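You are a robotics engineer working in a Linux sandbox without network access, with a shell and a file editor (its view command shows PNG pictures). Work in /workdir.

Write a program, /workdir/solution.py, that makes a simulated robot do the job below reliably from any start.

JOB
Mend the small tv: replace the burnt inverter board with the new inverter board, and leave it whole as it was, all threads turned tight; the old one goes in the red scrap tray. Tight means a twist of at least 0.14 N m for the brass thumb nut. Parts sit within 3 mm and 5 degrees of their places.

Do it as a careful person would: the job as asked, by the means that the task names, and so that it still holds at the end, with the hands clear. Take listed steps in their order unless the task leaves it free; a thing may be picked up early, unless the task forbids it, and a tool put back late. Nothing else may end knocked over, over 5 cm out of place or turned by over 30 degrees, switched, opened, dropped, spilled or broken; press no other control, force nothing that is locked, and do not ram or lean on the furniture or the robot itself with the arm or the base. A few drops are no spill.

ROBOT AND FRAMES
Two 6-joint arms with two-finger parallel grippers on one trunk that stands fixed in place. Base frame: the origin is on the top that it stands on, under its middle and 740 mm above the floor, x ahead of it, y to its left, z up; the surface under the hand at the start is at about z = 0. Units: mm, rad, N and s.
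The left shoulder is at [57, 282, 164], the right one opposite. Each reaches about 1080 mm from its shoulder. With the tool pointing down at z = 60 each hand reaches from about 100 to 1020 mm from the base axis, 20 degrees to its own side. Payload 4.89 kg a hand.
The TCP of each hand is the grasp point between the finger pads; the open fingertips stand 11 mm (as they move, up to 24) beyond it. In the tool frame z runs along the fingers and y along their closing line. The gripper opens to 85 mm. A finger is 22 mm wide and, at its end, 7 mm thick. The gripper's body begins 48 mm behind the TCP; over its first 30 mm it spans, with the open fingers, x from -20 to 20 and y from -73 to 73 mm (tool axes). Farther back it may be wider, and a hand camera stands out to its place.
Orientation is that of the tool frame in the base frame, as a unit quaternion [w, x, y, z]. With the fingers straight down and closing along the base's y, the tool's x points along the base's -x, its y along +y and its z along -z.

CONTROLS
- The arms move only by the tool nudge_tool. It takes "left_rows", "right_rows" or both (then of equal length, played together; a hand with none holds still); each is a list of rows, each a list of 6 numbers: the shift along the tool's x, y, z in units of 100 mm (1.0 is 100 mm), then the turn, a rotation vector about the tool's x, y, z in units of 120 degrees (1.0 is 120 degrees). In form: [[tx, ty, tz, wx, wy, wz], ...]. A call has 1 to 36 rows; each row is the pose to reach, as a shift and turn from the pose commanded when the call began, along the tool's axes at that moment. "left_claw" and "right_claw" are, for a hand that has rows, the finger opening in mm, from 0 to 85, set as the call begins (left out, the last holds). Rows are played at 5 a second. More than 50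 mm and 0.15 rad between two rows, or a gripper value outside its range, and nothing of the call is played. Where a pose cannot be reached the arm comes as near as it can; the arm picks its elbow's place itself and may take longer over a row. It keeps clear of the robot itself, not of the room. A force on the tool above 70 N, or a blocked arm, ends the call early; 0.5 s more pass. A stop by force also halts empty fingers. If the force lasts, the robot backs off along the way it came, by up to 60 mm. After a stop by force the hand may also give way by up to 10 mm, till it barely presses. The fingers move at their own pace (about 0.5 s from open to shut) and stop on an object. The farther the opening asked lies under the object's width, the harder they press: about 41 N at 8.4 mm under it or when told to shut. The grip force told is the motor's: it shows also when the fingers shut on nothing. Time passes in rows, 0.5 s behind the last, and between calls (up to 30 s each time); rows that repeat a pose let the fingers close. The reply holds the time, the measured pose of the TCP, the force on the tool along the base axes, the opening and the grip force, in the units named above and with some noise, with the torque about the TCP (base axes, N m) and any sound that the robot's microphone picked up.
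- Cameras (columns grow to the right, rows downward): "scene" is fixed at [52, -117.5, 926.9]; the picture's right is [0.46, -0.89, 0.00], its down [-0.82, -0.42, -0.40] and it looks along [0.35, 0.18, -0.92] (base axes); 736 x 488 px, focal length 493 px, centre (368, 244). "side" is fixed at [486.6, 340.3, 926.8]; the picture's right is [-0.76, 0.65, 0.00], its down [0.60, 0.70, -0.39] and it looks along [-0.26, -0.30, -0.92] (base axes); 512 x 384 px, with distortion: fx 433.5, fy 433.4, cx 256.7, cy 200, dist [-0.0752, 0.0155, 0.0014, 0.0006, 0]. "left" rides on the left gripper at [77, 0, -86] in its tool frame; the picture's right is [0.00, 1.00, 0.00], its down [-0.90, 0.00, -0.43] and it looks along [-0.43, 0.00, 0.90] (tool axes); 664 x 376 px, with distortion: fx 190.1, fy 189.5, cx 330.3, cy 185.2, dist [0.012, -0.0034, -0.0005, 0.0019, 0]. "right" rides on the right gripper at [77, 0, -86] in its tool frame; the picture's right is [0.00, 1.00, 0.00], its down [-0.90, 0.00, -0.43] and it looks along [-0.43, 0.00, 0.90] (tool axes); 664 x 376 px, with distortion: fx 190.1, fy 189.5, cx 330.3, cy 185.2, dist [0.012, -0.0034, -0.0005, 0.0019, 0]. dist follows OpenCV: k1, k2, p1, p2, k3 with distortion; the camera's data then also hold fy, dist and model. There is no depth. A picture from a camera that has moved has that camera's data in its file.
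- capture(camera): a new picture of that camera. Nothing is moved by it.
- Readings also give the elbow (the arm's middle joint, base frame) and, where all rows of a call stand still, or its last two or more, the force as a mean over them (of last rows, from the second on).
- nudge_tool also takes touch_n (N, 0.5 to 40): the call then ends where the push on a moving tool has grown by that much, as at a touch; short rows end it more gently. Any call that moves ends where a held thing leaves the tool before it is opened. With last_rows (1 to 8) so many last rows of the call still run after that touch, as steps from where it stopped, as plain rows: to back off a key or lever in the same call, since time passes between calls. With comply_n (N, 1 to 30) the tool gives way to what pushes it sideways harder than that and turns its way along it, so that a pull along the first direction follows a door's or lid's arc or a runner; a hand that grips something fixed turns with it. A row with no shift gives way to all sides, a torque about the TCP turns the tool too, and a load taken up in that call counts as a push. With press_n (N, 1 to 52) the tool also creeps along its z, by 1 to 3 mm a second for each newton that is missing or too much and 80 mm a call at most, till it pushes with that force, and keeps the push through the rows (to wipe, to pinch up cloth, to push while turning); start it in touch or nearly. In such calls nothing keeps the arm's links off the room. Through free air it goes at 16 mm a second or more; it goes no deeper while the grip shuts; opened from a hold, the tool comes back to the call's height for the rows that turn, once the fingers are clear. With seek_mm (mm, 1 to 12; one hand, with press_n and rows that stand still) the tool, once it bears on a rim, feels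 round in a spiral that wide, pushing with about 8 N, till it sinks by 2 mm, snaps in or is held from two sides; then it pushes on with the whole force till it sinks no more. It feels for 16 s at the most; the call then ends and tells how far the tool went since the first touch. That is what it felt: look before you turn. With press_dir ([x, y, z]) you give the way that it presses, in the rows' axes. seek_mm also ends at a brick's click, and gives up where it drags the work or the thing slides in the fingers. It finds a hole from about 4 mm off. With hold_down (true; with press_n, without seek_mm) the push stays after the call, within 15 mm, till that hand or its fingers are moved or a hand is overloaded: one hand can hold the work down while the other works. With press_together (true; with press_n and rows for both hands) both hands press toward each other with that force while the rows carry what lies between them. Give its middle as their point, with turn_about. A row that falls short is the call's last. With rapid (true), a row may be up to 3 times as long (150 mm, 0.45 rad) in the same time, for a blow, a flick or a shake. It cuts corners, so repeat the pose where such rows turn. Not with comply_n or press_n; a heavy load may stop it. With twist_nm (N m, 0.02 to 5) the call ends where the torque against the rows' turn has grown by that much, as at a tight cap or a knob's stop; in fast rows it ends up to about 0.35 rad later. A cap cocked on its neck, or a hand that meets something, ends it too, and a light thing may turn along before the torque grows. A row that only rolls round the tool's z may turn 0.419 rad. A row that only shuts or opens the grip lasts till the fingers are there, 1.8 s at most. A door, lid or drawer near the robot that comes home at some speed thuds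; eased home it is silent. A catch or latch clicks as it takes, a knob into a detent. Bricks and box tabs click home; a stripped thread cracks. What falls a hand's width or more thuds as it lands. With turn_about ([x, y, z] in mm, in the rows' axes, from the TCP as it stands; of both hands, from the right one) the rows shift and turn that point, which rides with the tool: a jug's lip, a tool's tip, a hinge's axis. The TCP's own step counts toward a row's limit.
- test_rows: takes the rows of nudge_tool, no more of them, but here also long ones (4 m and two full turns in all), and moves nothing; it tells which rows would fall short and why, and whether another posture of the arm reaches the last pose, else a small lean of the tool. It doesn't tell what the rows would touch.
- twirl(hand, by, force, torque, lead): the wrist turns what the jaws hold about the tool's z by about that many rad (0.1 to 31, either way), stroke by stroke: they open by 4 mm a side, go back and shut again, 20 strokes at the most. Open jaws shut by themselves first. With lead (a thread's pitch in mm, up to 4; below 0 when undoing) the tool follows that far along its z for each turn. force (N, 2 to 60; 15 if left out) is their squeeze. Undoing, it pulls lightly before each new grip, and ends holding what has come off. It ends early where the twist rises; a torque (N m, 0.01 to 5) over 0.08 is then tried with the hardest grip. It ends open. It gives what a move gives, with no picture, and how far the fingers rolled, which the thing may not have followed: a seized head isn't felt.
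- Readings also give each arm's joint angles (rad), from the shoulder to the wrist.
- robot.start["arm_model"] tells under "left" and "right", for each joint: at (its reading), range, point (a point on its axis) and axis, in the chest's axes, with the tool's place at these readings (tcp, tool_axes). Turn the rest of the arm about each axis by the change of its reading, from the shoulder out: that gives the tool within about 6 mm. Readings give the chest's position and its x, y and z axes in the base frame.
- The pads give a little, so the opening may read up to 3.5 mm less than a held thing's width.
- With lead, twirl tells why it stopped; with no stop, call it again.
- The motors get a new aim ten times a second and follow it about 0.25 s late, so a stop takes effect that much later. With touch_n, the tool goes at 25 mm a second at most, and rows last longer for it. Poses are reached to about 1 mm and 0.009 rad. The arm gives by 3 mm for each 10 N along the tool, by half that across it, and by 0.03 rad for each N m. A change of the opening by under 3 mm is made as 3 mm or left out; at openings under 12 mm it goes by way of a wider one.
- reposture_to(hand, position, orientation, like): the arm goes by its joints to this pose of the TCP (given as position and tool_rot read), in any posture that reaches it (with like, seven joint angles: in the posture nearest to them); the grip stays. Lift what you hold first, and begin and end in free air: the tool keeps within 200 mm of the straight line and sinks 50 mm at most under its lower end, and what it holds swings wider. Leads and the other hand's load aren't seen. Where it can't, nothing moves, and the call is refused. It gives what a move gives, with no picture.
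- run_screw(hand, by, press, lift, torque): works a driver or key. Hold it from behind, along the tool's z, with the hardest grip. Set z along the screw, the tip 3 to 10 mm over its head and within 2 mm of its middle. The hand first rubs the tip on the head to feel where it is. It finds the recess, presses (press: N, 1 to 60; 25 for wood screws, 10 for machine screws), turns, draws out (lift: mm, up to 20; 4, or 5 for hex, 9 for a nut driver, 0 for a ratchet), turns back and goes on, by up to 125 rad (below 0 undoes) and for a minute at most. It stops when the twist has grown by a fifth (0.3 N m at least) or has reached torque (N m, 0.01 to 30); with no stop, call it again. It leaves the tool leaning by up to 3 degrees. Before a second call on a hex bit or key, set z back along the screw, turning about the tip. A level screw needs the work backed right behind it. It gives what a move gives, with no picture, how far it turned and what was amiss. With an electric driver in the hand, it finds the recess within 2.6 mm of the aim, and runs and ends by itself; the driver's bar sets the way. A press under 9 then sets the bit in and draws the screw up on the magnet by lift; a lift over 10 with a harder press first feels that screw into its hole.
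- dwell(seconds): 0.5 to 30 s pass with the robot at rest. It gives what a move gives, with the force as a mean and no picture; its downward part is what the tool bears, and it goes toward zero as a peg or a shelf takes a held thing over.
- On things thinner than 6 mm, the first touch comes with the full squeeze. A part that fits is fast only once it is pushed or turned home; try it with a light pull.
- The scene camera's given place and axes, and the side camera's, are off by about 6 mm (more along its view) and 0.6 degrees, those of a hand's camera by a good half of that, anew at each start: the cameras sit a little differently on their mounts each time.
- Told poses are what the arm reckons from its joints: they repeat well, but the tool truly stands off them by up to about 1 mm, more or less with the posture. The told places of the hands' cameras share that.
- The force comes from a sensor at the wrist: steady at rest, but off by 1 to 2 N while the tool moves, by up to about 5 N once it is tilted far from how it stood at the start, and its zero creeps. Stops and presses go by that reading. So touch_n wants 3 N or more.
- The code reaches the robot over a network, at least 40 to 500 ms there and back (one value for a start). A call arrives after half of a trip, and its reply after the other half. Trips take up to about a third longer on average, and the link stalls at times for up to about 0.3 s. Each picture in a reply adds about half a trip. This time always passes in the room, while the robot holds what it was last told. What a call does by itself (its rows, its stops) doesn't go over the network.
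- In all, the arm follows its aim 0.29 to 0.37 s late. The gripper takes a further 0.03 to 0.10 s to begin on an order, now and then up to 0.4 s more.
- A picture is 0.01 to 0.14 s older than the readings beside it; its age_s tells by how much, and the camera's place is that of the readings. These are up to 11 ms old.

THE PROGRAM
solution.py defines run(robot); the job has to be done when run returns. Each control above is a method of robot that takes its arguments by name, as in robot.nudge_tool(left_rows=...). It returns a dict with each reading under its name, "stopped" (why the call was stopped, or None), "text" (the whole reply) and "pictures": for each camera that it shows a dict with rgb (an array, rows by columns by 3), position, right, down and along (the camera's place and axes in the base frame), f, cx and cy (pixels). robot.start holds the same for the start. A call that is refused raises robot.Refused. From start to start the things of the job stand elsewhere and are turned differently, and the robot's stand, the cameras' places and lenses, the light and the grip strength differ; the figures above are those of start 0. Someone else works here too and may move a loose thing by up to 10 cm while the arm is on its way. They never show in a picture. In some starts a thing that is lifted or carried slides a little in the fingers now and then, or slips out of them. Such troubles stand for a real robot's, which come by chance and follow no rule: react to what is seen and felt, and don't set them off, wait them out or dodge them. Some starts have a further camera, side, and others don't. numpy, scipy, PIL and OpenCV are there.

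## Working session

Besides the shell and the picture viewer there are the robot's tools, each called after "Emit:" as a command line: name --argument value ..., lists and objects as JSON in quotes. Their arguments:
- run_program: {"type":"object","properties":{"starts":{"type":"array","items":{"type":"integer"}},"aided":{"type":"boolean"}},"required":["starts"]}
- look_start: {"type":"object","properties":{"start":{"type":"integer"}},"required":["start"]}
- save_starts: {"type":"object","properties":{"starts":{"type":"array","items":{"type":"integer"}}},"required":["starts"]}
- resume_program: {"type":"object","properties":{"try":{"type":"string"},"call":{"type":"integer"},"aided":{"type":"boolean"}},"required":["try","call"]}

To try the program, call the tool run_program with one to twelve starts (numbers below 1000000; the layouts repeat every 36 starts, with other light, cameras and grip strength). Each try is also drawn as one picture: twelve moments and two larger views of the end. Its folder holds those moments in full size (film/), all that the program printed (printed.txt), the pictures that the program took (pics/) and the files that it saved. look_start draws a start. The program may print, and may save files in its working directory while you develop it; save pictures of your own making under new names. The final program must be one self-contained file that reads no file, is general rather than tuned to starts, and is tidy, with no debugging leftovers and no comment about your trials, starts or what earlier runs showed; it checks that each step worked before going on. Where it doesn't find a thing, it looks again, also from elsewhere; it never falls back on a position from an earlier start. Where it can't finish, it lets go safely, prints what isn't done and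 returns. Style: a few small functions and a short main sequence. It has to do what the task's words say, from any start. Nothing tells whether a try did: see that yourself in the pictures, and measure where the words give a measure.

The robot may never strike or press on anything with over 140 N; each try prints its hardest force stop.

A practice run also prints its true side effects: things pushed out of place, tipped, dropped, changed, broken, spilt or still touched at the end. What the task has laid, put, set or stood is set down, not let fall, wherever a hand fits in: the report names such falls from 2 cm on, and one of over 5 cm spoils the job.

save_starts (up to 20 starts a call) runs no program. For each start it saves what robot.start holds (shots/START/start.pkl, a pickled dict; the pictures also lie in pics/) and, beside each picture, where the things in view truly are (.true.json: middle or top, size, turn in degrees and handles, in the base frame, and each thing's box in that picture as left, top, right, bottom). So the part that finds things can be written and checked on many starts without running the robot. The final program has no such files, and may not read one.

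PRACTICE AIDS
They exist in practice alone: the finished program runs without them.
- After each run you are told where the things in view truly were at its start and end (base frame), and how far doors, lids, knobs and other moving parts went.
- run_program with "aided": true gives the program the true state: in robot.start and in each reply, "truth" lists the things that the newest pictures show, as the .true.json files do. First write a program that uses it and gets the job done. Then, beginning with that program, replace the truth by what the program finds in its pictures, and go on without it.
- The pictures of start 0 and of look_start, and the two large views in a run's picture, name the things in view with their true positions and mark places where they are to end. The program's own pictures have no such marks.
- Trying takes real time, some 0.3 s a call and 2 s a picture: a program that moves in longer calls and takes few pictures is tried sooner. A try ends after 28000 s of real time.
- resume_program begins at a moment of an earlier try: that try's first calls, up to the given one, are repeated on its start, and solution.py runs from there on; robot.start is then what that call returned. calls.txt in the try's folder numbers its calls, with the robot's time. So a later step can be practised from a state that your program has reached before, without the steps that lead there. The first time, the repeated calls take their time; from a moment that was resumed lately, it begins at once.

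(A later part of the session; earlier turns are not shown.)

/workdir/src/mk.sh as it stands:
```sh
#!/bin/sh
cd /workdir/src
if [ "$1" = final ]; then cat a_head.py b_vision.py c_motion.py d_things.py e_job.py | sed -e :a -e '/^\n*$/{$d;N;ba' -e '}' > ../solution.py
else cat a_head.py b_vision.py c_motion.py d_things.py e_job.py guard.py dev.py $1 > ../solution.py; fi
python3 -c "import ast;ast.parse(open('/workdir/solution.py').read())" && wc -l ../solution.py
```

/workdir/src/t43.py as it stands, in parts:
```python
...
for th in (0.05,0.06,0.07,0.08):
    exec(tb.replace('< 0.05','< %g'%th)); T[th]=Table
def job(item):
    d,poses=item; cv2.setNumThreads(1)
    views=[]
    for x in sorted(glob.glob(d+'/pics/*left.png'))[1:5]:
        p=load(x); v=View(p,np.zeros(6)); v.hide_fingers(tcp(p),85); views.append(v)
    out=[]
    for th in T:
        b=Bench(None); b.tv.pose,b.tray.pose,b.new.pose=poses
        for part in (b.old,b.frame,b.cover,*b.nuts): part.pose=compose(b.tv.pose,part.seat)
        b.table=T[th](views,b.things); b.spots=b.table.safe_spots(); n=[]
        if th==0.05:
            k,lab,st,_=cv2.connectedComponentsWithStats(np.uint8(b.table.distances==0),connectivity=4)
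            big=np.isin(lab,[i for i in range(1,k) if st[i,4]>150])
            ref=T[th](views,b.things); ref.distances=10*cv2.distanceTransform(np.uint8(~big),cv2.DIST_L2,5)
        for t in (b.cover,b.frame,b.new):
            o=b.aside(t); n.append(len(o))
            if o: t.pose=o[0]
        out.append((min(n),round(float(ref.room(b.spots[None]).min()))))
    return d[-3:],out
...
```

View /workdir/pics/map_tight_b.png

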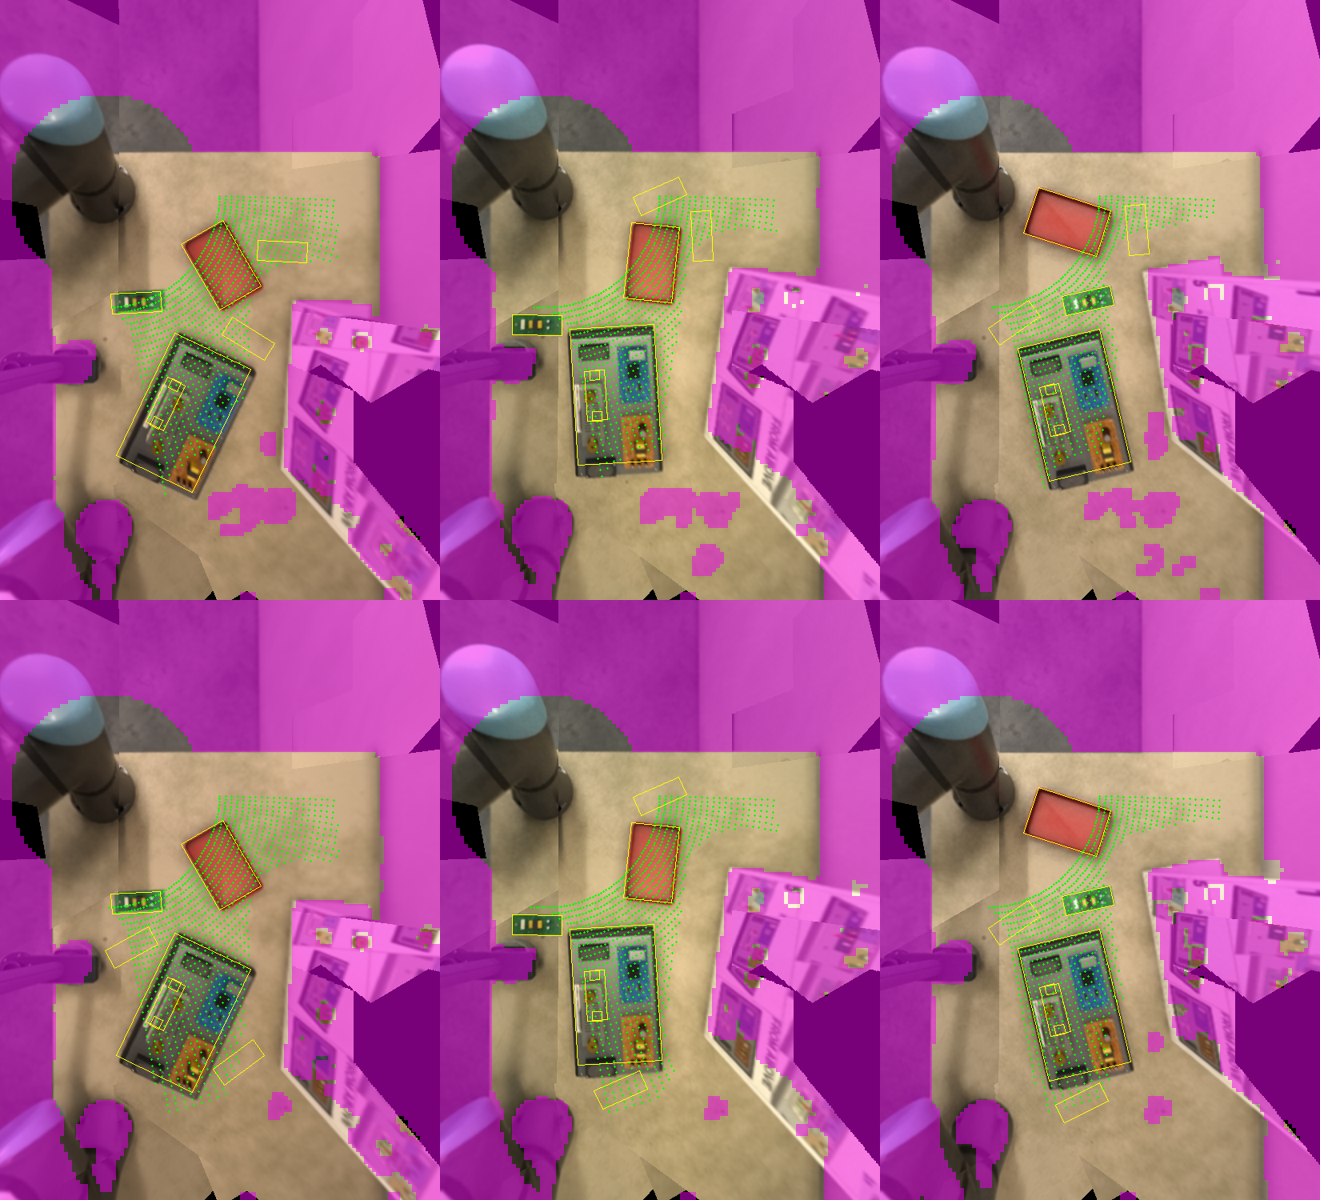

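```bash
cd /workdir/src; sed -i "s/tb.replace('< 0.05'/tb.replace('< 0.06'/; s/if st\[i,4\]>150/if st[i,4]>1500/" t43.py; python3 t43.py;  python3 t42.py 329 184 319 330
```

```text
fewest
184 [(0, 105), (24, 98), (24, 98), (24, 96)]
269 [(4, 106), (6, 95), (6, 95), (6, 95)]
305 [(4, 105), (4, 101), (6, 97), (6, 95)]
161 [(6, 105), (6, 96), (6, 96), (7, 96)]
t96 [(23, 105), (24, 103), (24, 96), (24, 91)]
162 [(23, 105), (23, 101), (23, 95), (23, 95)]
least room 0.06
239 [(24, 105), (24, 87), (24, 87), (24, 87)]
331 [(24, 105), (24, 90), (24, 90), (24, 83)]
166 [(24, 105), (24, 95), (24, 95), (24, 95)]
169 [(24, 105), (24, 95), (24, 95), (24, 95)]
189 [(24, 105), (24, 95), (24, 95), (24, 95)]
least room 0.07
327 [(24, 105), (24, 99), (24, 57), (24, 57)]
318 [(24, 105), (24, 99), (24, 83), (24, 74)]
239 [(24, 105), (24, 87), (24, 87), (24, 87)]
313 [(23, 105), (24, 96), (24, 88), (24, 81)]
331 [(24, 105), (24, 90), (24, 90), (24, 83)]
least room 0.08
327 [(24, 105), (24, 99), (24, 57), (24, 57)]
259 [(24, 105), (24, 97), (24, 96), (24, 63)]
218 [(24, 105), (24, 100), (24, 97), (24, 66)]
258 [(24, 105), (24, 99), (24, 96), (24, 73)]
300 [(24, 106), (24, 97), (24, 96), (24, 73)]
/workdir/runs/027_start184
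/workdir/runs/046_start319
/workdir/runs/046_start329
/workdir/runs/046_start330
```

View /workdir/pics/map_tight.png

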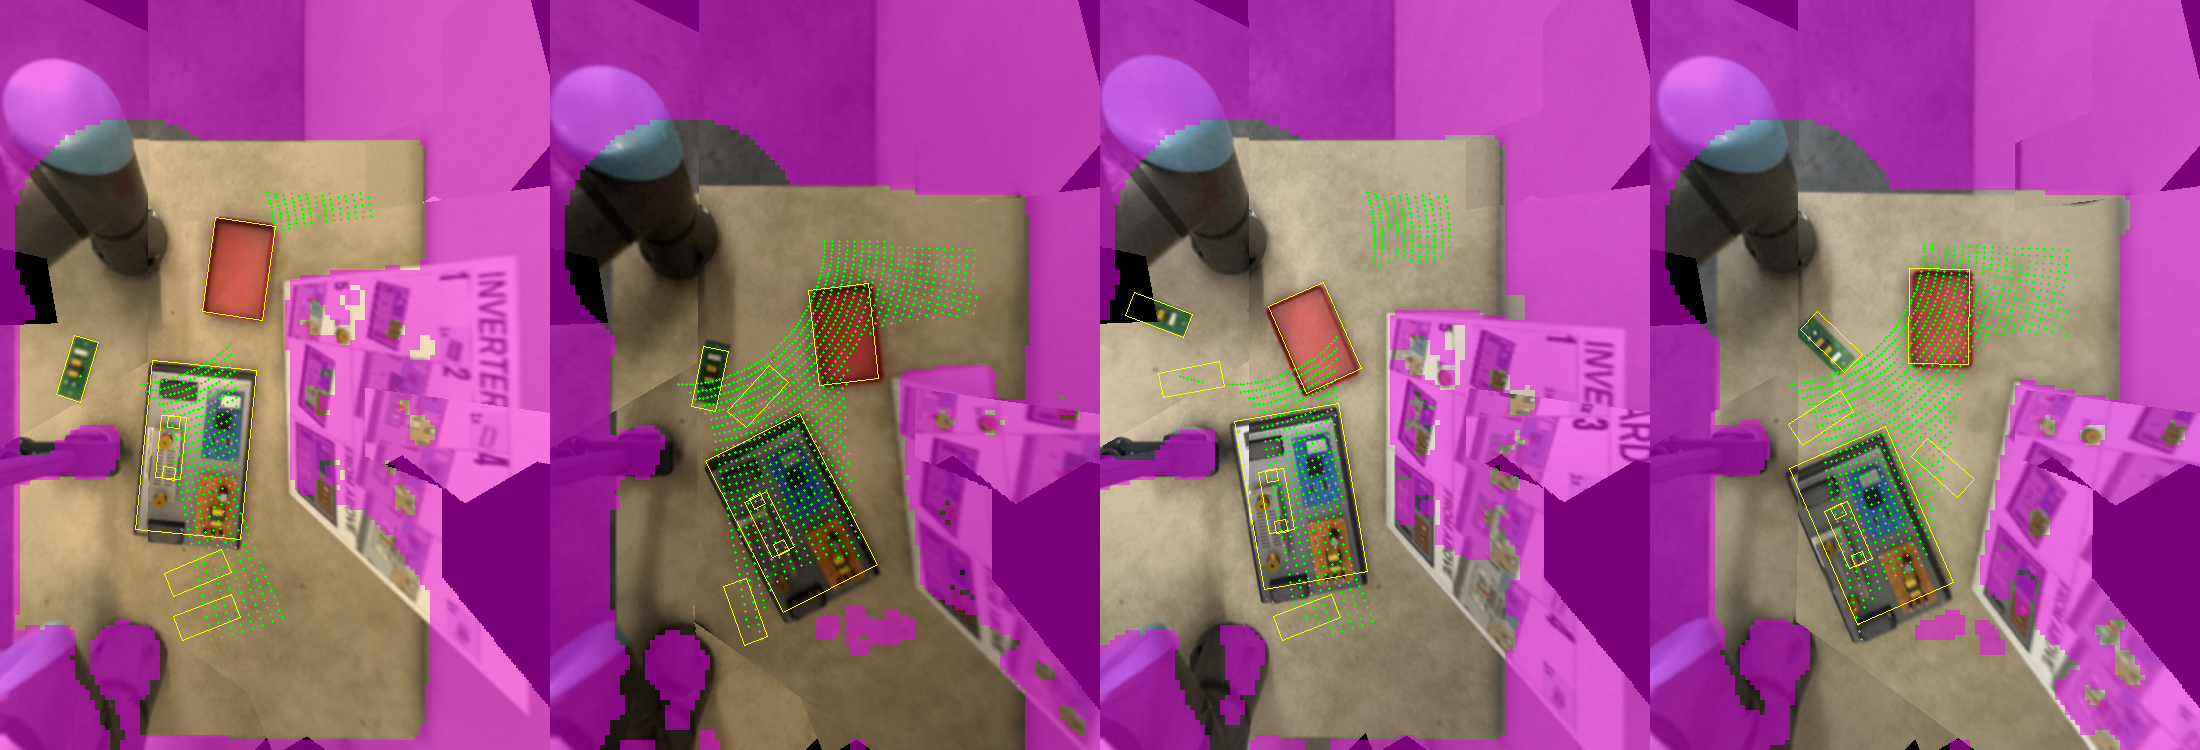

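```bash
cd /workdir/src; ./mk.sh final; awk 'length>120' ../solution.py; wc -l ../solution.py; cd ../runs/046_start327; awk '{printf "%s", substr($4,1,2)=="tw"?"W":substr($4,1,1)}' calls.txt | sed 's/t//g'; echo; ls pics | grep png | head -80 | tr '\n' ' '; sed -n 1,3p calls.txt; cat /workdir/src/sheet.py
```

```text
1174 ../solution.py
1174 ../solution.py
nnnnncncncnncncncncncncncncnnnWnWnWnnncnnnncncnnnWnWnWnnncnnnncncnnnnnnncncncncncncnnnncncncncncncnnnncncncncncncnnnnnncncncncncncnnnncncncncncncnnnnncnnnncncnnnnncnnnncncnnnnnncnnnncncnnnnnncncncncncncnnnnncnnnncncnnnnnncnnnncncnnnnncnnnncncnnnnncnnnncncnnnnncnncnnnncncnnnWnWnWnnnnncnnnnncnnnncncnnnWnWnWnnnnn
000_left.png 000_right.png 000_scene.png 000_side.png 008_left.png 012_left.png 016_left.png 021_left.png 026_left.png 029_left.png 033_left.png 037_left.png 041_left.png 044_left.png 050_left.png 068_left.png 074_left.png 078_left.png 095_left.png 100_left.png 104_left.png 115_left.png 118_left.png 121_left.png 125_left.png 128_left.png 148_left.png 153_left.png 156_left.png 159_left.png 163_left.png 166_left.png 170_left.png 176_left.png 179_left.png 182_left.png 185_left.png 188_left.png 195_left.png 202_left.png 205_left.png 209_left.png 212_left.png 215_left.png 221_left.png 227_left.png 230_left.png 233_left.png 236_left.png 239_left.png 246_left.png 254_left.png 259_left.png 264_left.png 272_left.png 277_left.png 282_left.png 291_left.png 296_left.png 300_left.png 308_left.png 311_left.png 314_left.png 317_left.png 320_left.png 324_left.png 333_left.png 338_left.png 342_left.png 352_left.png 357_left.png 361_left.png 369_left.png 374_left.png 379_left.png 387_left.png 392_left.png 396_left.png 404_left.png 408_left.png 1 1.3 s nudge_tool
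2 3.1 s nudge_tool
3 5.6 s nudge_tool
import sys,glob,cv2,numpy as np
d,lo,hi,out=sys.argv[1],int(sys.argv[2]),int(sys.argv[3]),sys.argv[4]
step=int(sys.argv[5]) if len(sys.argv)>5 else 1
pics=[p for p in sorted(glob.glob(f'/workdir/runs/{d}/pics/*_left.png')) if lo<=int(p[-12:-9])<=hi][::step]
ims=[cv2.resize(cv2.imread(p),(498,282),interpolation=cv2.INTER_AREA) for p in pics]
for im,p in zip(ims,pics): cv2.putText(im,p[-12:-9],(5,20),0,0.6,(0,255,255),2)
while len(ims)%4: ims.append(ims[0]*0)
cv2.imwrite('/workdir/pics/'+out,np.vstack([np.hstack(ims[i:i+4]) for i in range(0,len(ims),4)]))
```

```bash
cd /workdir/src; python3 sheet.py 046_start327 104 264 s327.png 2; sed -n 104,260p ../runs/046_start327/calls.txt | awk '{printf "%s:%s:%s ", $1,$2,substr($4,1,2)}'
```

```text
104:569.1:ca 105:569.7:te 106:576.9:nu 107:577.3:ca 108:586.2:te 109:586.5:te 110:586.9:te 111:587.3:te 112:587.7:te 113:588.1:te 114:588.5:te 115:588.9:te 116:589.3:te 117:589.7:te 118:590.1:te 119:590.5:te 120:591.0:te 121:591.4:te 122:591.8:te 123:592.2:te 124:592.7:te 125:599.1:nu 126:599.5:ca 127:601.5:nu 128:606.5:nu 129:608.0:nu 130:609.6:nu 131:610.0:ca 132:611.1:te 133:616.8:nu 134:617.2:ca 135:622.9:te 136:627.8:nu 137:628.2:ca 138:628.8:te 139:632.8:nu 140:633.2:ca 141:633.8:te 142:641.0:nu 143:641.4:ca 144:650.4:te 145:650.8:te 146:655.9:nu 147:656.3:ca 148:661.2:nu 149:666.3:nu 150:667.7:nu 151:669.7:nu 152:670.1:ca 153:671.4:te 154:676.9:nu 155:677.3:ca 156:683.4:te 157:686.9:nu 158:687.3:ca 159:687.9:te 160:692.2:nu 161:692.5:ca 162:693.3:te 163:700.5:nu 164:700.9:ca 165:709.6:te 166:709.9:te 167:710.3:te 168:710.7:te 169:718.8:nu 170:719.2:ca 171:724.3:nu 172:729.8:nu 173:731.2:nu 174:733.0:nu 175:734.4:nu 176:736.4:nu 177:736.8:ca 178:737.9:te 179:744.7:nu 180:745.1:ca 181:750.8:te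 182:754.2:nu 183:754.6:ca 184:755.2:te 185:759.4:nu 186:759.8:ca 187:760.4:te 188:767.6:nu 189:768.0:ca 190:776.8:te 191:777.2:te 192:777.6:te 193:778.0:te 194:782.7:nu 195:783.1:ca 196:787.3:nu 197:792.4:nu 198:793.8:nu 199:795.9:nu 200:796.4:ca 201:797.5:te 202:802.9:nu 203:803.3:ca 204:808.8:te 205:812.4:nu 206:812.7:ca 207:813.3:te 208:817.5:nu 209:818.0:ca 210:818.5:te 211:825.8:nu 212:826.2:ca 213:834.8:te 214:835.2:te 215:835.6:te 216:836.0:te 217:844.1:nu 218:844.5:ca 219:849.6:nu 220:855.0:nu 221:856.5:nu 222:861.9:nu 223:862.3:te 224:862.7:te 225:867.4:nu 226:867.8:ca 227:869.4:nu 228:875.1:nu 229:876.5:nu 230:878.7:nu 231:879.2:ca 232:880.3:te 233:880.8:te 234:892.4:nu 235:892.8:ca 236:894.8:nu 237:898.3:nu 238:899.7:nu 239:903.2:nu 240:903.6:te 241:904.0:te 242:910.1:nu 243:910.5:ca 244:912.1:nu 245:917.7:nu 246:919.1:nu 247:921.3:nu 248:921.7:ca 249:922.9:te 250:923.3:te 251:938.4:nu 252:938.7:ca 253:940.7:nu 254:944.1:nu 255:945.5:nu 256:949.1:nu 257:949.5:te 258:949.9:te 259:958.1:nu 260:962.9:nu 
```

View /workdir/pics/s327.png

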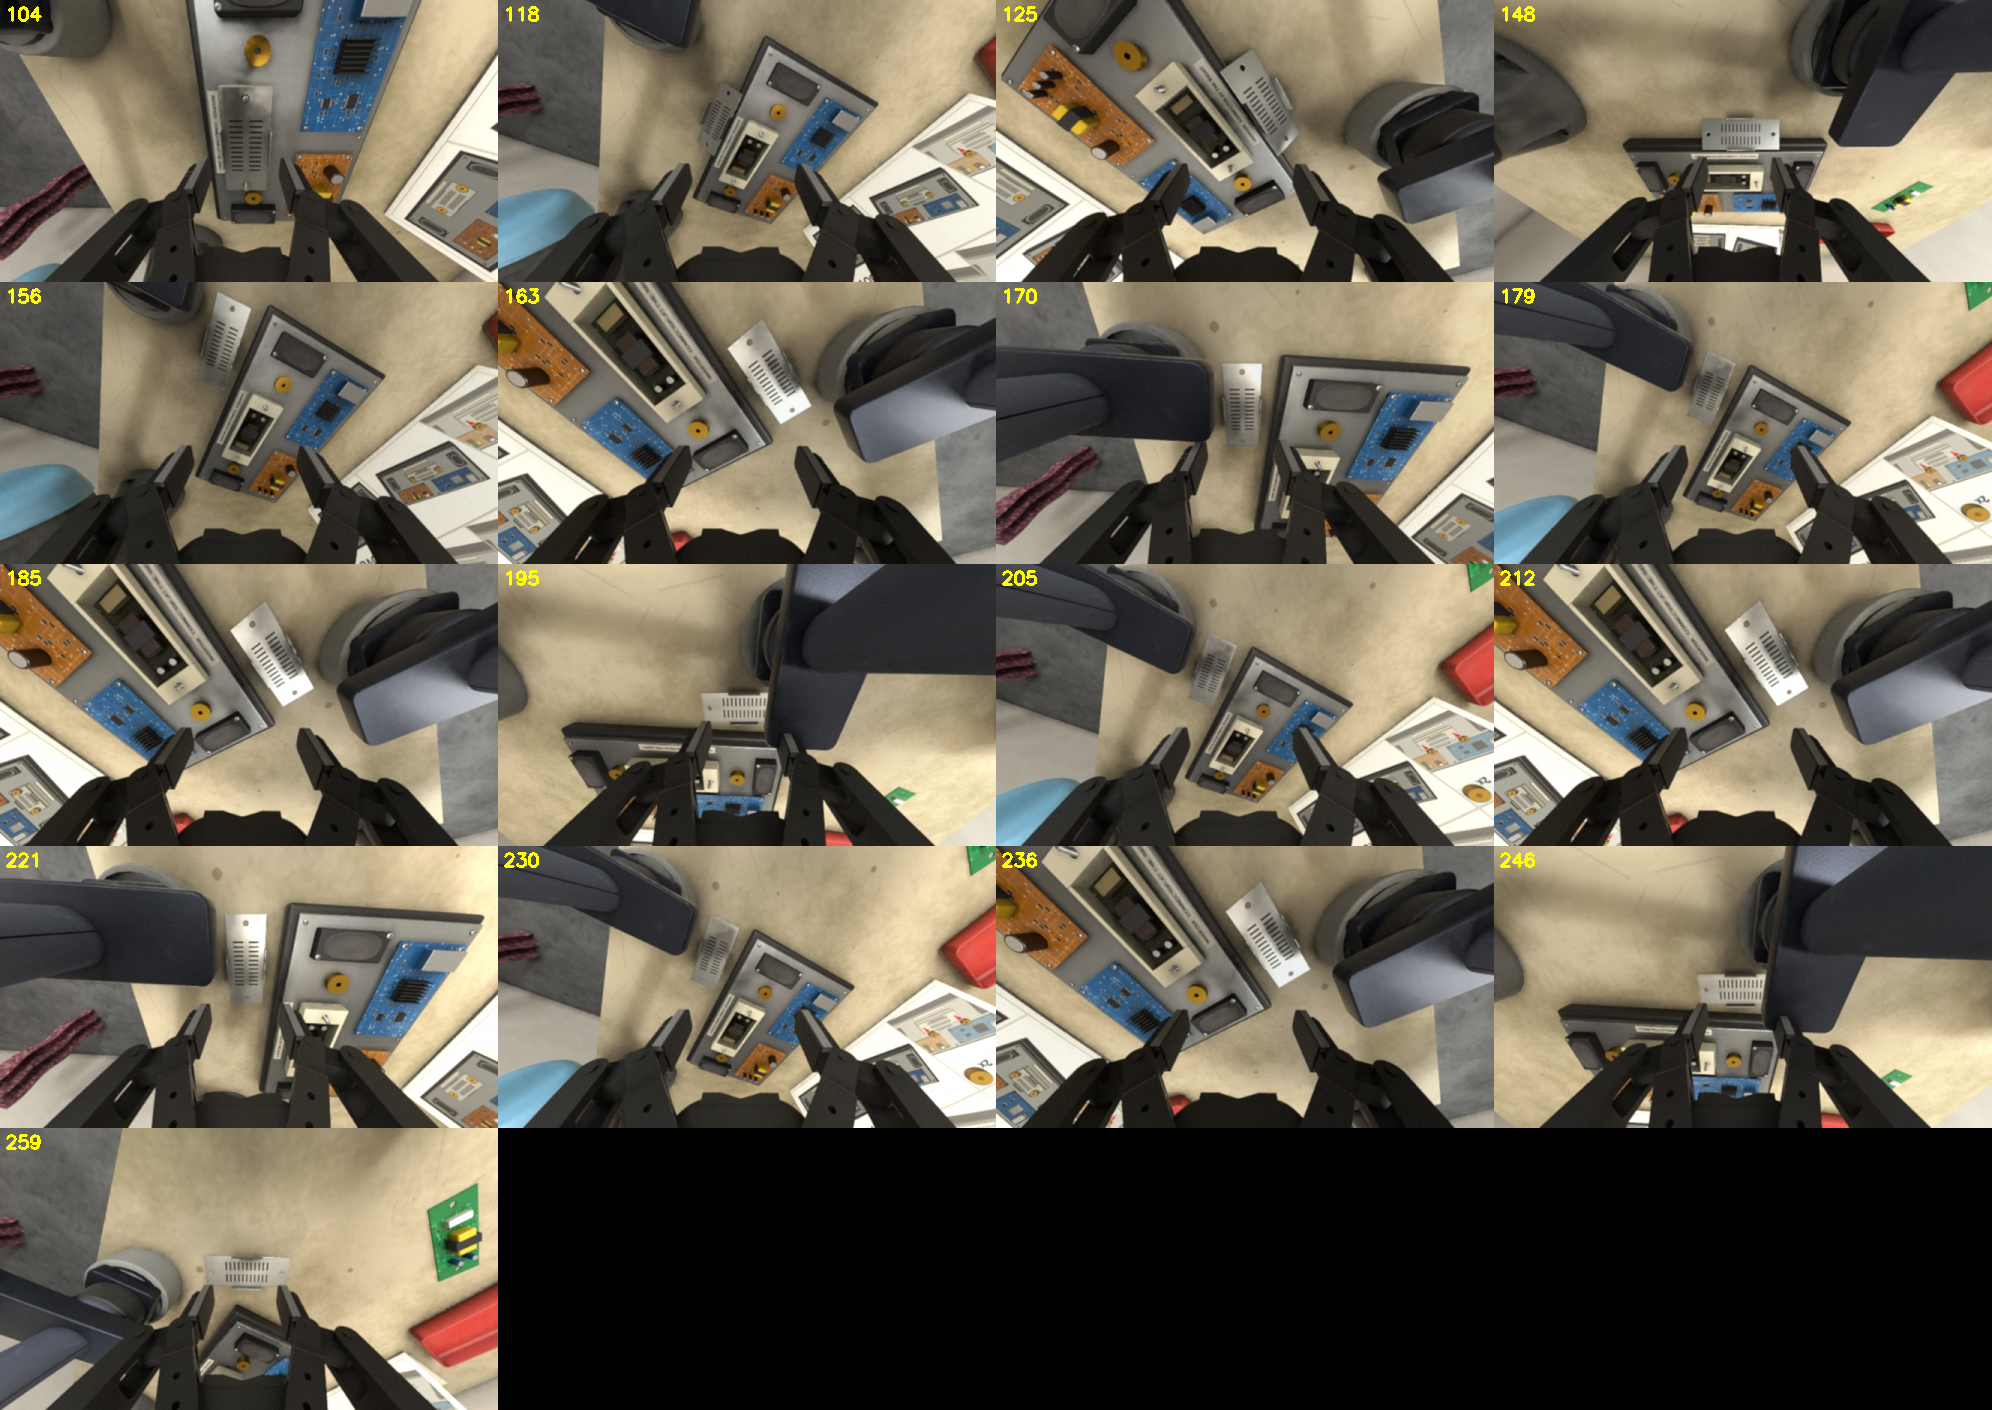

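```bash
cd /workdir/src; mkdir -p good5; cp a_head.py b_vision.py c_motion.py d_things.py e_job.py good5/; cp ../solution.py good5/; grep -n "log.txt\|open(" ../solution.py
```

```text
(no output)
```

Emit:
run_program --starts '[329,184,305,269,334,335,336,337,338,339,340,341]'

```text
start 329: the program ran to its end; ended at 1229 s after 280 calls; force stops 0; side effects: none; picture: runs/047_start329/film.png
truly, at the start (base frame, mm): small television middle [200.0, -96.0, 32.0], turned -80.0 degrees; new inverter board middle [-83.0, 266.0, 7.0], turned -21.0 degrees; insulating frame middle [150.0, -105.0, 46.0], turned -80.0 degrees; steel cover middle [150.0, -105.0, 59.0], turned -80.0 degrees; brass thumb nut middle [141.0, -54.0, 61.0], turned -80.0 degrees; brass thumb nut middle [160.0, -156.0, 61.0], turned -80.0 degrees; red scrap tray top [227.0, 224.0, 4.0], turned -66.0 degrees; leaflet middle [468.0, 65.0, 133.0], turned -90.0 degrees; red scrap tray middle [227.0, 224.0, 13.0], turned -66.0 degrees
truly, at the end (base frame, mm): small television middle [198.0, -95.0, 32.0], turned -80.0 degrees; new inverter board middle [148.0, -103.0, 44.0], turned -80.0 degrees; insulating frame middle [150.0, -104.0, 46.0], turned -80.0 degrees; steel cover middle [149.0, -104.0, 59.0], turned -80.0 degrees; brass thumb nut middle [140.0, -52.0, 61.0], turned -118.0 degrees; brass thumb nut middle [158.0, -155.0, 61.0], turned -180.0 degrees; burnt inverter board middle [227.0, 224.0, 11.0], turned 114.0 degrees; red scrap tray top [227.0, 224.0, 4.0], turned -66.0 degrees; leaflet middle [468.0, 65.0, 133.0], turned -90.0 degrees
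The TV is mended.

start 184: the program ran to its end; ended at 1137 s after 253 calls; force stops 0; side effects: none; picture: runs/047_start184/film.png
truly, at the start (base frame, mm): small television middle [192.0, -2.0, 32.0], turned -95.0 degrees; new inverter board middle [-46.0, 160.0, 7.0], turned 73.0 degrees; insulating frame middle [142.0, 3.0, 46.0], turned -95.0 degrees; steel cover middle [142.0, 3.0, 59.0], turned -95.0 degrees; brass thumb nut middle [147.0, 55.0, 61.0], turned -95.0 degrees; brass thumb nut middle [138.0, -49.0, 61.0], turned -95.0 degrees; red scrap tray top [277.0, 360.0, 4.0], turned -98.0 degrees; leaflet middle [469.0, 131.0, 133.0], turned -88.0 degrees; red scrap tray middle [277.0, 360.0, 13.0], turned -98.0 degrees
truly, at the end (base frame, mm): small television middle [190.0, 0.0, 32.0], turned -96.0 degrees; new inverter board middle [141.0, 5.0, 44.0], turned -96.0 degrees; insulating frame middle [141.0, 5.0, 46.0], turned -95.0 degrees; steel cover middle [140.0, 4.0, 59.0], turned -95.0 degrees; brass thumb nut middle [145.0, 57.0, 61.0], turned -131.0 degrees; brass thumb nut middle [135.0, -47.0, 61.0], turned 44.0 degrees; burnt inverter board middle [298.0, 357.0, 11.0], turned -98.0 degrees; red scrap tray top [277.0, 360.0, 4.0], turned -98.0 degrees; leaflet middle [469.0, 131.0, 133.0], turned -88.0 degrees
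The TV is mended.

start 305: the program ran to its end; ended at 1253 s after 253 calls; force stops 0; side effects: none; picture: runs/047_start305/film.png
truly, at the start (base frame, mm): small television middle [214.0, -147.0, 32.0], turned -96.0 degrees; new inverter board middle [0.0, 178.0, 7.0], turned -82.0 degrees; insulating frame middle [164.0, -142.0, 46.0], turned -96.0 degrees; steel cover middle [164.0, -142.0, 59.0], turned -96.0 degrees; brass thumb nut middle [170.0, -90.0, 61.0], turned -96.0 degrees; brass thumb nut middle [159.0, -193.0, 61.0], turned -96.0 degrees; red scrap tray top [251.0, 168.0, 4.0], turned 13.0 degrees; leaflet middle [474.0, 106.0, 133.0], turned -91.0 degrees; red scrap tray middle [251.0, 168.0, 13.0], turned 13.0 degrees
truly, at the end (base frame, mm): small television middle [213.0, -146.0, 32.0], turned -96.0 degrees; new inverter board middle [164.0, -141.0, 44.0], turned -96.0 degrees; insulating frame middle [164.0, -141.0, 46.0], turned -96.0 degrees; steel cover middle [164.0, -141.0, 59.0], turned -96.0 degrees; brass thumb nut middle [169.0, -89.0, 61.0], turned 48.0 degrees; brass thumb nut middle [157.0, -192.0, 61.0], turned 41.0 degrees; burnt inverter board middle [252.0, 168.0, 11.0], turned 12.0 degrees; red scrap tray top [251.0, 168.0, 4.0], turned 13.0 degrees; red scrap tray middle [251.0, 168.0, 13.0], turned 13.0 degrees
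The TV is mended.

start 269: the program ran to its end; ended at 1304 s after 253 calls; force stops 0; side effects: none; picture: runs/047_start269/film.png
truly, at the start (base frame, mm): small television middle [214.0, -147.0, 32.0], turned -96.0 degrees; new inverter board middle [0.0, 178.0, 7.0], turned -82.0 degrees; insulating frame middle [164.0, -142.0, 46.0], turned -96.0 degrees; steel cover middle [164.0, -142.0, 59.0], turned -96.0 degrees; brass thumb nut middle [170.0, -90.0, 61.0], turned -96.0 degrees; brass thumb nut middle [159.0, -193.0, 61.0], turned -96.0 degrees; burnt inverter board middle [164.0, -142.0, 44.0], turned -96.0 degrees; red scrap tray top [251.0, 168.0, 4.0], turned 13.0 degrees; leaflet middle [474.0, 106.0, 133.0], turned -91.0 degrees; red scrap tray middle [251.0, 168.0, 13.0], turned 13.0 degrees
truly, at the end (base frame, mm): small television middle [212.0, -145.0, 32.0], turned -96.0 degrees; new inverter board middle [163.0, -140.0, 44.0], turned -96.0 degrees; insulating frame middle [163.0, -140.0, 46.0], turned -96.0 degrees; steel cover middle [162.0, -139.0, 59.0], turned -97.0 degrees; brass thumb nut middle [168.0, -88.0, 61.0], turned -135.0 degrees; brass thumb nut middle [157.0, -192.0, 61.0], turned 44.0 degrees; burnt inverter board middle [252.0, 168.0, 11.0], turned 12.0 degrees; red scrap tray top [251.0, 168.0, 4.0], turned 13.0 degrees; red scrap tray middle [251.0, 168.0, 13.0], turned 13.0 degrees
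The TV is mended.

start 334: the program ran to its end; ended at 1204 s after 257 calls; force stops 0; side effects: none; picture: runs/047_start334/film.png
truly, at the start (base frame, mm): small television middle [227.0, -102.0, 32.0], turned -73.0 degrees; new inverter board middle [240.0, 173.0, 7.0], turned 107.0 degrees; insulating frame middle [179.0, -116.0, 46.0], turned -73.0 degrees; steel cover middle [179.0, -116.0, 59.0], turned -73.0 degrees; brass thumb nut middle [164.0, -66.0, 61.0], turned -73.0 degrees; brass thumb nut middle [194.0, -166.0, 61.0], turned -73.0 degrees; red scrap tray top [406.0, 236.0, 4.0], turned -111.0 degrees; leaflet middle [545.0, -191.0, 133.0], turned -98.0 degrees; red scrap tray middle [406.0, 236.0, 13.0], turned -111.0 degrees
truly, at the end (base frame, mm): small television middle [226.0, -100.0, 32.0], turned -74.0 degrees; new inverter board middle [178.0, -114.0, 44.0], turned -74.0 degrees; insulating frame middle [178.0, -114.0, 46.0], turned -74.0 degrees; steel cover middle [178.0, -113.0, 59.0], turned -74.0 degrees; brass thumb nut middle [163.0, -64.0, 61.0], turned -170.0 degrees; brass thumb nut middle [193.0, -164.0, 61.0], turned -146.0 degrees; burnt inverter board middle [406.0, 236.0, 11.0], turned -111.0 degrees; red scrap tray top [406.0, 236.0, 4.0], turned -111.0 degrees; leaflet middle [545.0, -191.0, 133.0], turned -98.0 degrees
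The TV is mended.

start 335: the program ran to its end; ended at 1118 s after 250 calls; force stops 0; side effects: none; picture: runs/047_start335/film.png
truly, at the start (base frame, mm): small television middle [254.0, -195.0, 32.0], turned -21.0 degrees; new inverter board middle [127.0, 170.0, 7.0], turned 34.0 degrees; insulating frame middle [236.0, -241.0, 46.0], turned -21.0 degrees; steel cover middle [236.0, -241.0, 59.0], turned -21.0 degrees; brass thumb nut middle [187.0, -223.0, 61.0], turned -21.0 degrees; brass thumb nut middle [284.0, -260.0, 61.0], turned -21.0 degrees; burnt inverter board middle [236.0, -241.0, 44.0], turned -21.0 degrees; red scrap tray top [366.0, 186.0, 4.0], turned -36.0 degrees; leaflet middle [619.0, -83.0, 133.0], turned -90.0 degrees; red scrap tray middle [366.0, 186.0, 13.0], turned -36.0 degrees
truly, at the end (base frame, mm): small television middle [252.0, -194.0, 32.0], turned -21.0 degrees; new inverter board middle [234.0, -241.0, 44.0], turned -22.0 degrees; insulating frame middle [234.0, -241.0, 46.0], turned -21.0 degrees; steel cover middle [234.0, -240.0, 59.0], turned -22.0 degrees; brass thumb nut middle [186.0, -221.0, 61.0], turned -54.0 degrees; brass thumb nut middle [283.0, -259.0, 61.0], turned -60.0 degrees; burnt inverter board middle [366.0, 186.0, 11.0], turned -36.0 degrees; red scrap tray top [366.0, 186.0, 4.0], turned -36.0 degrees; leaflet middle [619.0, -83.0, 133.0], turned -90.0 degrees
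The TV is mended.

start 336: the program ran to its end; ended at 1138 s after 249 calls; force stops 0; side effects: none; picture: runs/047_start336/film.png
truly, at the start (base frame, mm): small television middle [287.0, -159.0, 32.0], turned -107.0 degrees; new inverter board middle [79.0, 131.0, 7.0], turned 45.0 degrees; insulating frame middle [239.0, -145.0, 46.0], turned -107.0 degrees; steel cover middle [239.0, -145.0, 59.0], turned -107.0 degrees; brass thumb nut middle [254.0, -95.0, 61.0], turned -107.0 degrees; brass thumb nut middle [224.0, -195.0, 61.0], turned -107.0 degrees; red scrap tray top [343.0, 169.0, 4.0], turned -112.0 degrees; leaflet middle [580.0, -30.0, 133.0], turned -90.0 degrees; red scrap tray middle [343.0, 169.0, 13.0], turned -112.0 degrees
truly, at the end (base frame, mm): small television middle [285.0, -157.0, 32.0], turned -107.0 degrees; new inverter board middle [237.0, -143.0, 44.0], turned -107.0 degrees; insulating frame middle [237.0, -142.0, 46.0], turned -107.0 degrees; steel cover middle [238.0, -143.0, 59.0], turned -107.0 degrees; brass thumb nut middle [252.0, -93.0, 61.0], turned -143.0 degrees; brass thumb nut middle [222.0, -192.0, 61.0], turned -162.0 degrees; burnt inverter board middle [343.0, 168.0, 11.0], turned -112.0 degrees; red scrap tray top [343.0, 169.0, 4.0], turned -112.0 degrees; leaflet middle [580.0, -30.0, 133.0], turned -90.0 degrees
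The TV is mended.

start 337: the program ran to its end; ended at 1084 s after 247 calls; force stops 0; side effects: none; picture: runs/047_start337/film.png
truly, at the start (base frame, mm): small television middle [262.0, -129.0, 32.0], turned -116.0 degrees; new inverter board middle [145.0, 147.0, 7.0], turned -177.0 degrees; insulating frame middle [217.0, -107.0, 46.0], turned -116.0 degrees; steel cover middle [217.0, -107.0, 59.0], turned -116.0 degrees; brass thumb nut middle [240.0, -60.0, 61.0], turned -116.0 degrees; brass thumb nut middle [194.0, -154.0, 61.0], turned -116.0 degrees; red scrap tray top [350.0, 236.0, 4.0], turned -60.0 degrees; leaflet middle [605.0, -69.0, 133.0], turned -95.0 degrees; red scrap tray middle [350.0, 236.0, 13.0], turned -60.0 degrees
truly, at the end (base frame, mm): small television middle [260.0, -126.0, 32.0], turned -116.0 degrees; new inverter board middle [215.0, -105.0, 44.0], turned -116.0 degrees; insulating frame middle [215.0, -105.0, 46.0], turned -116.0 degrees; steel cover middle [216.0, -104.0, 59.0], turned -117.0 degrees; brass thumb nut middle [238.0, -58.0, 61.0], turned -153.0 degrees; brass thumb nut middle [192.0, -151.0, 61.0], turned -157.0 degrees; burnt inverter board middle [350.0, 236.0, 11.0], turned -60.0 degrees; red scrap tray top [350.0, 236.0, 4.0], turned -60.0 degrees; leaflet middle [605.0, -69.0, 133.0], turned -95.0 degrees
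The TV is mended.

start 338: the program ran to its end; ended at 1240 s after 253 calls; force stops 0; side effects: none; picture: runs/047_start338/film.png
truly, at the start (base frame, mm): small television middle [265.0, -171.0, 32.0], turned -71.0 degrees; new inverter board middle [133.0, 105.0, 7.0], turned 154.0 degrees; insulating frame middle [218.0, -187.0, 46.0], turned -71.0 degrees; steel cover middle [218.0, -187.0, 59.0], turned -71.0 degrees; brass thumb nut middle [201.0, -138.0, 61.0], turned -71.0 degrees; brass thumb nut middle [236.0, -236.0, 61.0], turned -71.0 degrees; burnt inverter board middle [218.0, -187.0, 44.0], turned -71.0 degrees; red scrap tray top [418.0, 238.0, 4.0], turned -63.0 degrees; leaflet middle [546.0, -161.0, 133.0], turned -87.0 degrees; red scrap tray middle [418.0, 238.0, 13.0], turned -63.0 degrees
truly, at the end (base frame, mm): small television middle [264.0, -170.0, 32.0], turned -71.0 degrees; new inverter board middle [217.0, -187.0, 44.0], turned -71.0 degrees; insulating frame middle [216.0, -186.0, 46.0], turned -71.0 degrees; steel cover middle [216.0, -186.0, 59.0], turned -71.0 degrees; brass thumb nut middle [200.0, -137.0, 61.0], turned -122.0 degrees; brass thumb nut middle [234.0, -235.0, 61.0], turned -110.0 degrees; burnt inverter board middle [419.0, 238.0, 11.0], turned 117.0 degrees; red scrap tray top [418.0, 238.0, 4.0], turned -63.0 degrees; leaflet middle [546.0, -161.0, 133.0], turned -87.0 degrees
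The TV is mended.

start 339: the program ran to its end; ended at 1210 s after 268 calls; force stops 0; side effects: none; picture: runs/047_start339/film.png
truly, at the start (base frame, mm): small television middle [274.0, -157.0, 32.0], turned -137.0 degrees; new inverter board middle [152.0, 229.0, 7.0], turned -17.0 degrees; insulating frame middle [240.0, -120.0, 46.0], turned -137.0 degrees; steel cover middle [240.0, -120.0, 59.0], turned -137.0 degrees; brass thumb nut middle [278.0, -85.0, 61.0], turned -137.0 degrees; brass thumb nut middle [202.0, -155.0, 61.0], turned -137.0 degrees; burnt inverter board middle [240.0, -120.0, 44.0], turned -137.0 degrees; red scrap tray top [363.0, 243.0, 4.0], turned -72.0 degrees; leaflet middle [613.0, 57.0, 133.0], turned -91.0 degrees; red scrap tray middle [363.0, 243.0, 13.0], turned -72.0 degrees
truly, at the end (base frame, mm): small television middle [272.0, -155.0, 32.0], turned -137.0 degrees; new inverter board middle [238.0, -118.0, 44.0], turned -138.0 degrees; insulating frame middle [238.0, -118.0, 46.0], turned -138.0 degrees; steel cover middle [239.0, -118.0, 59.0], turned -138.0 degrees; brass thumb nut middle [276.0, -83.0, 61.0], turned -176.0 degrees; brass thumb nut middle [200.0, -153.0, 61.0], turned 126.0 degrees; burnt inverter board middle [363.0, 243.0, 11.0], turned 107.0 degrees; red scrap tray top [363.0, 243.0, 4.0], turned -72.0 degrees
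The TV is mended.

start 340: the program ran to its end; ended at 1332 s after 293 calls; force stops 0; side effects: none; picture: runs/047_start340/film.png
truly, at the start (base frame, mm): small television middle [279.0, -162.0, 32.0], turned -92.0 degrees; new inverter board middle [157.0, 120.0, 7.0], turned 138.0 degrees; insulating frame middle [229.0, -160.0, 46.0], turned -92.0 degrees; steel cover middle [229.0, -160.0, 59.0], turned -92.0 degrees; brass thumb nut middle [231.0, -108.0, 61.0], turned -92.0 degrees; brass thumb nut middle [227.0, -212.0, 61.0], turned -92.0 degrees; burnt inverter board middle [229.0, -160.0, 44.0], turned -92.0 degrees; red scrap tray top [408.0, 188.0, 4.0], turned -114.0 degrees; leaflet middle [551.0, -177.0, 133.0], turned -85.0 degrees; red scrap tray middle [408.0, 188.0, 13.0], turned -114.0 degrees
truly, at the end (base frame, mm): small television middle [277.0, -160.0, 32.0], turned -93.0 degrees; new inverter board middle [228.0, -159.0, 44.0], turned -92.0 degrees; insulating frame middle [228.0, -159.0, 46.0], turned -92.0 degrees; steel cover middle [228.0, -159.0, 59.0], turned -92.0 degrees; brass thumb nut middle [230.0, -106.0, 61.0], turned 172.0 degrees; brass thumb nut middle [225.0, -210.0, 61.0], turned 47.0 degrees; burnt inverter board middle [408.0, 189.0, 11.0], turned 66.0 degrees; red scrap tray top [408.0, 188.0, 4.0], turned -114.0 degrees; leaflet middle [551.0, -177.0, 133.0], turned -85.0 degrees
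The TV is mended.

start 341: the program ran to its end; ended at 1249 s after 275 calls; force stops 0; side effects: none; picture: runs/047_start341/film.png
truly, at the start (base frame, mm): small television middle [214.0, -147.0, 32.0], turned -96.0 degrees; new inverter board middle [0.0, 178.0, 7.0], turned -82.0 degrees; insulating frame middle [164.0, -142.0, 46.0], turned -96.0 degrees; steel cover middle [164.0, -142.0, 59.0], turned -96.0 degrees; brass thumb nut middle [170.0, -90.0, 61.0], turned -96.0 degrees; brass thumb nut middle [159.0, -193.0, 61.0], turned -96.0 degrees; red scrap tray top [251.0, 168.0, 4.0], turned 13.0 degrees; leaflet middle [474.0, 106.0, 133.0], turned -91.0 degrees
truly, at the end (base frame, mm): small television middle [213.0, -146.0, 32.0], turned -96.0 degrees; insulating frame middle [162.0, -140.0, 46.0], turned -96.0 degrees; steel cover middle [164.0, -140.0, 59.0], turned -96.0 degrees; brass thumb nut middle [169.0, -88.0, 61.0], turned 48.0 degrees; brass thumb nut middle [157.0, -192.0, 61.0], turned 45.0 degrees; burnt inverter board middle [251.0, 168.0, 11.0], turned 13.0 degrees; red scrap tray top [251.0, 168.0, 4.0], turned 13.0 degrees; red scrap tray middle [251.0, 168.0, 13.0], turned 13.0 degrees
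The TV is mended.
```

```bash
cd /workdir/runs; for d in 047_start*; do echo -n "$d "; awk '{printf "%s", substr($4,1,2)=="tw"?"W":substr($4,1,1)}' $d/calls.txt | sed 's/t//g'; echo; done; cd ../src; python3 sheet.py 047_start341 150 330 s341.png 1
```

```text
047_start184 nnnnncncncnncncncncncncncncnnnWnWnWnnncnnnncncnnnWnWnWnnncnnnncncnnnnncnnnncncnnnnncnnnncncnnnnnncnnnncncnnnnncnnnncncnnnnncnnnncncnnnnncnnnncncnnnnncnnnncncnnnWnWnWnnnnncnnnnncnnnncncnnnWnWnWnnnnn
047_start269 nnnnncncncnncncncncncncncncnnnWnWnWnnncnnnncncnnnWnWnWnnncnnnncncnnnnnncnnnncncnnnnnncnnnncnncnnnnnncnnnncncnnnnncnnnncnncnnnnnncnnnncncnnnnnncnnnncncnnnnncnnnncncnnnWnWnWnnnnncnnnnncnnnncncnnnWnWnWnnnnn
047_start305 nnnnncncncnncncncncncncncncnnnWnWnWnnncnnnncncnnnWnWnWnnncnnnncncnnnnnncnnnncncnnnnnncnnnncnncnnnnnncnnnncncnnnnncnnnncnncnnnnnncnnnncncnnnnnncnnnncncnnnnncnnnncncnnnWnWnWnnnnncnnnnncnnnncncnnnWnWnWnnnnn
047_start329 nnnnncncncnncncncncncncncncnnnWnWnWnnncnnnncncncnnnWnWnWnnncnnnncncnnnnncnnnncncnnnnncnnnncncnnnnnncnnnncnncnnnnnncnnnncncnnnnnncnnnncncnnnnncnnnncncnnnnncnnnncncnnnnncnnnncncnnnWnWnWnnnnncnnnnncnncnnnncncnnnWnWnWnnnnn
047_start334 nnnnncncncnncncncncncncncncnnnWnWnWnnncnnnncncncnnnWnWnWnnncnnnncncnnnnncnnnncncnnnnncnnnncncnnnnnncnnnncncnnnnnncnnnncncnnnnncnnnncncnnnnncnncnnnncncnnnnncnnnncncnnnWnWnWnnnnncnnnnncnncnnnncncnnnWnWnWnnnnn
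047_start335 nnnnncncncnncncncncncncncncnnnWnWnWnnncnnnncncncnnnWnWnWnnncnnnncncnnnnncnnnncncnnnnncnnnncncnnnnnncnnnncncnnnnncnnnncncnnnnncnnnncncnnnnncnnnncncnnnnncnnnncncnnnWnWnWnnnnncnnnnncnnnncncnnnWnWnWnnnnn
047_start336 nnnnncncncnncncncncncncncncnnnWnWnWnnncnnnncncnnnWnWnWnnncnnnncncnnnnncnnnncncnnnnnncnnnncncnnnnnncnnnncncnnnnncnnnncncnnnnnncnnnncncnnnnncnnnncncnnnnncnnnncncnnnWnWnWnnnnncnnnnncnnnncncnnnWnWnWnnnnn
047_start337 nnnnncncncnncncncncncncncncnnnWnWnWnnncnnnncncnnnWnWnWnnncnnnncncnnnnncnnnncncnnnnncnnnncncnnnnnncnnnncncnnnnncnnnncncnnnnncnnnncncnnnnncnnnncncnnnnncnnnncncnnnWnWnWnnnnncnnnnncnnnncncnnnWnWnWnnnnn
047_start338 nnnnncncncnncncncncncncncncnnnWnWnWnnncnnnncncncnnnWnWnWnnncnnnncncnnnnncnnnncncnnnnnncnnnncncnnnnnncnnnncnncnnnnncnnnncncnnnnnncnnnncncnnnnncnnnncncnnnnncnnnncncnnnWnWnWnnnnncnnnnncnnnncncnnnWnWnWnnnnn
047_start339 nnnnncncncnncncncncncncncncnnnWnWnWnnncnnnncncnnnWnWnWnnncnnnncncnnnnncnnnncncnnnnncnnnncncnnnnnncnnnncncnnnnncnnnncncnnnnncnnnncncnnnnncnnnncncnnnnncnnnncncnnnnncnnnncncnnnWnWnWnnnnncnnnnncnnnncncnnnWnWnWnnnnn
047_start340 nnnnncncncnncncncncncncncncnnnWnWnWnnncnnnncncnnnWnWnWnnncnnnncncnnnnnncnnnncncnnnnnncnnnncncnnnnnncnnnncncnnnnncncncncncncnnnnncnnnncncnnnnncnnnncncnnnnnncnnnncncnnnnnncnnnncncnnnnncnncnnnncncnnnWnWnWnnnnncnnnnncnnnncncnnnWnWnWnnnnn
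047_start341 nnnnncncncnncncncncncncncncnnnWnWnWnnncnnnncncnnnWnWnWnnncnnnncncnnnnnncnnnncncnnnnnncnnnncncnnnnnncnnnncncnnnnncnnnncncnnnnnncnnnncncnnnnnncnnnncncnnnnnncnnnncncnnnnncnnnncncnnnWnWnWnnnnncnnnnncnnnncncnnnWnWnWnnnnn
```

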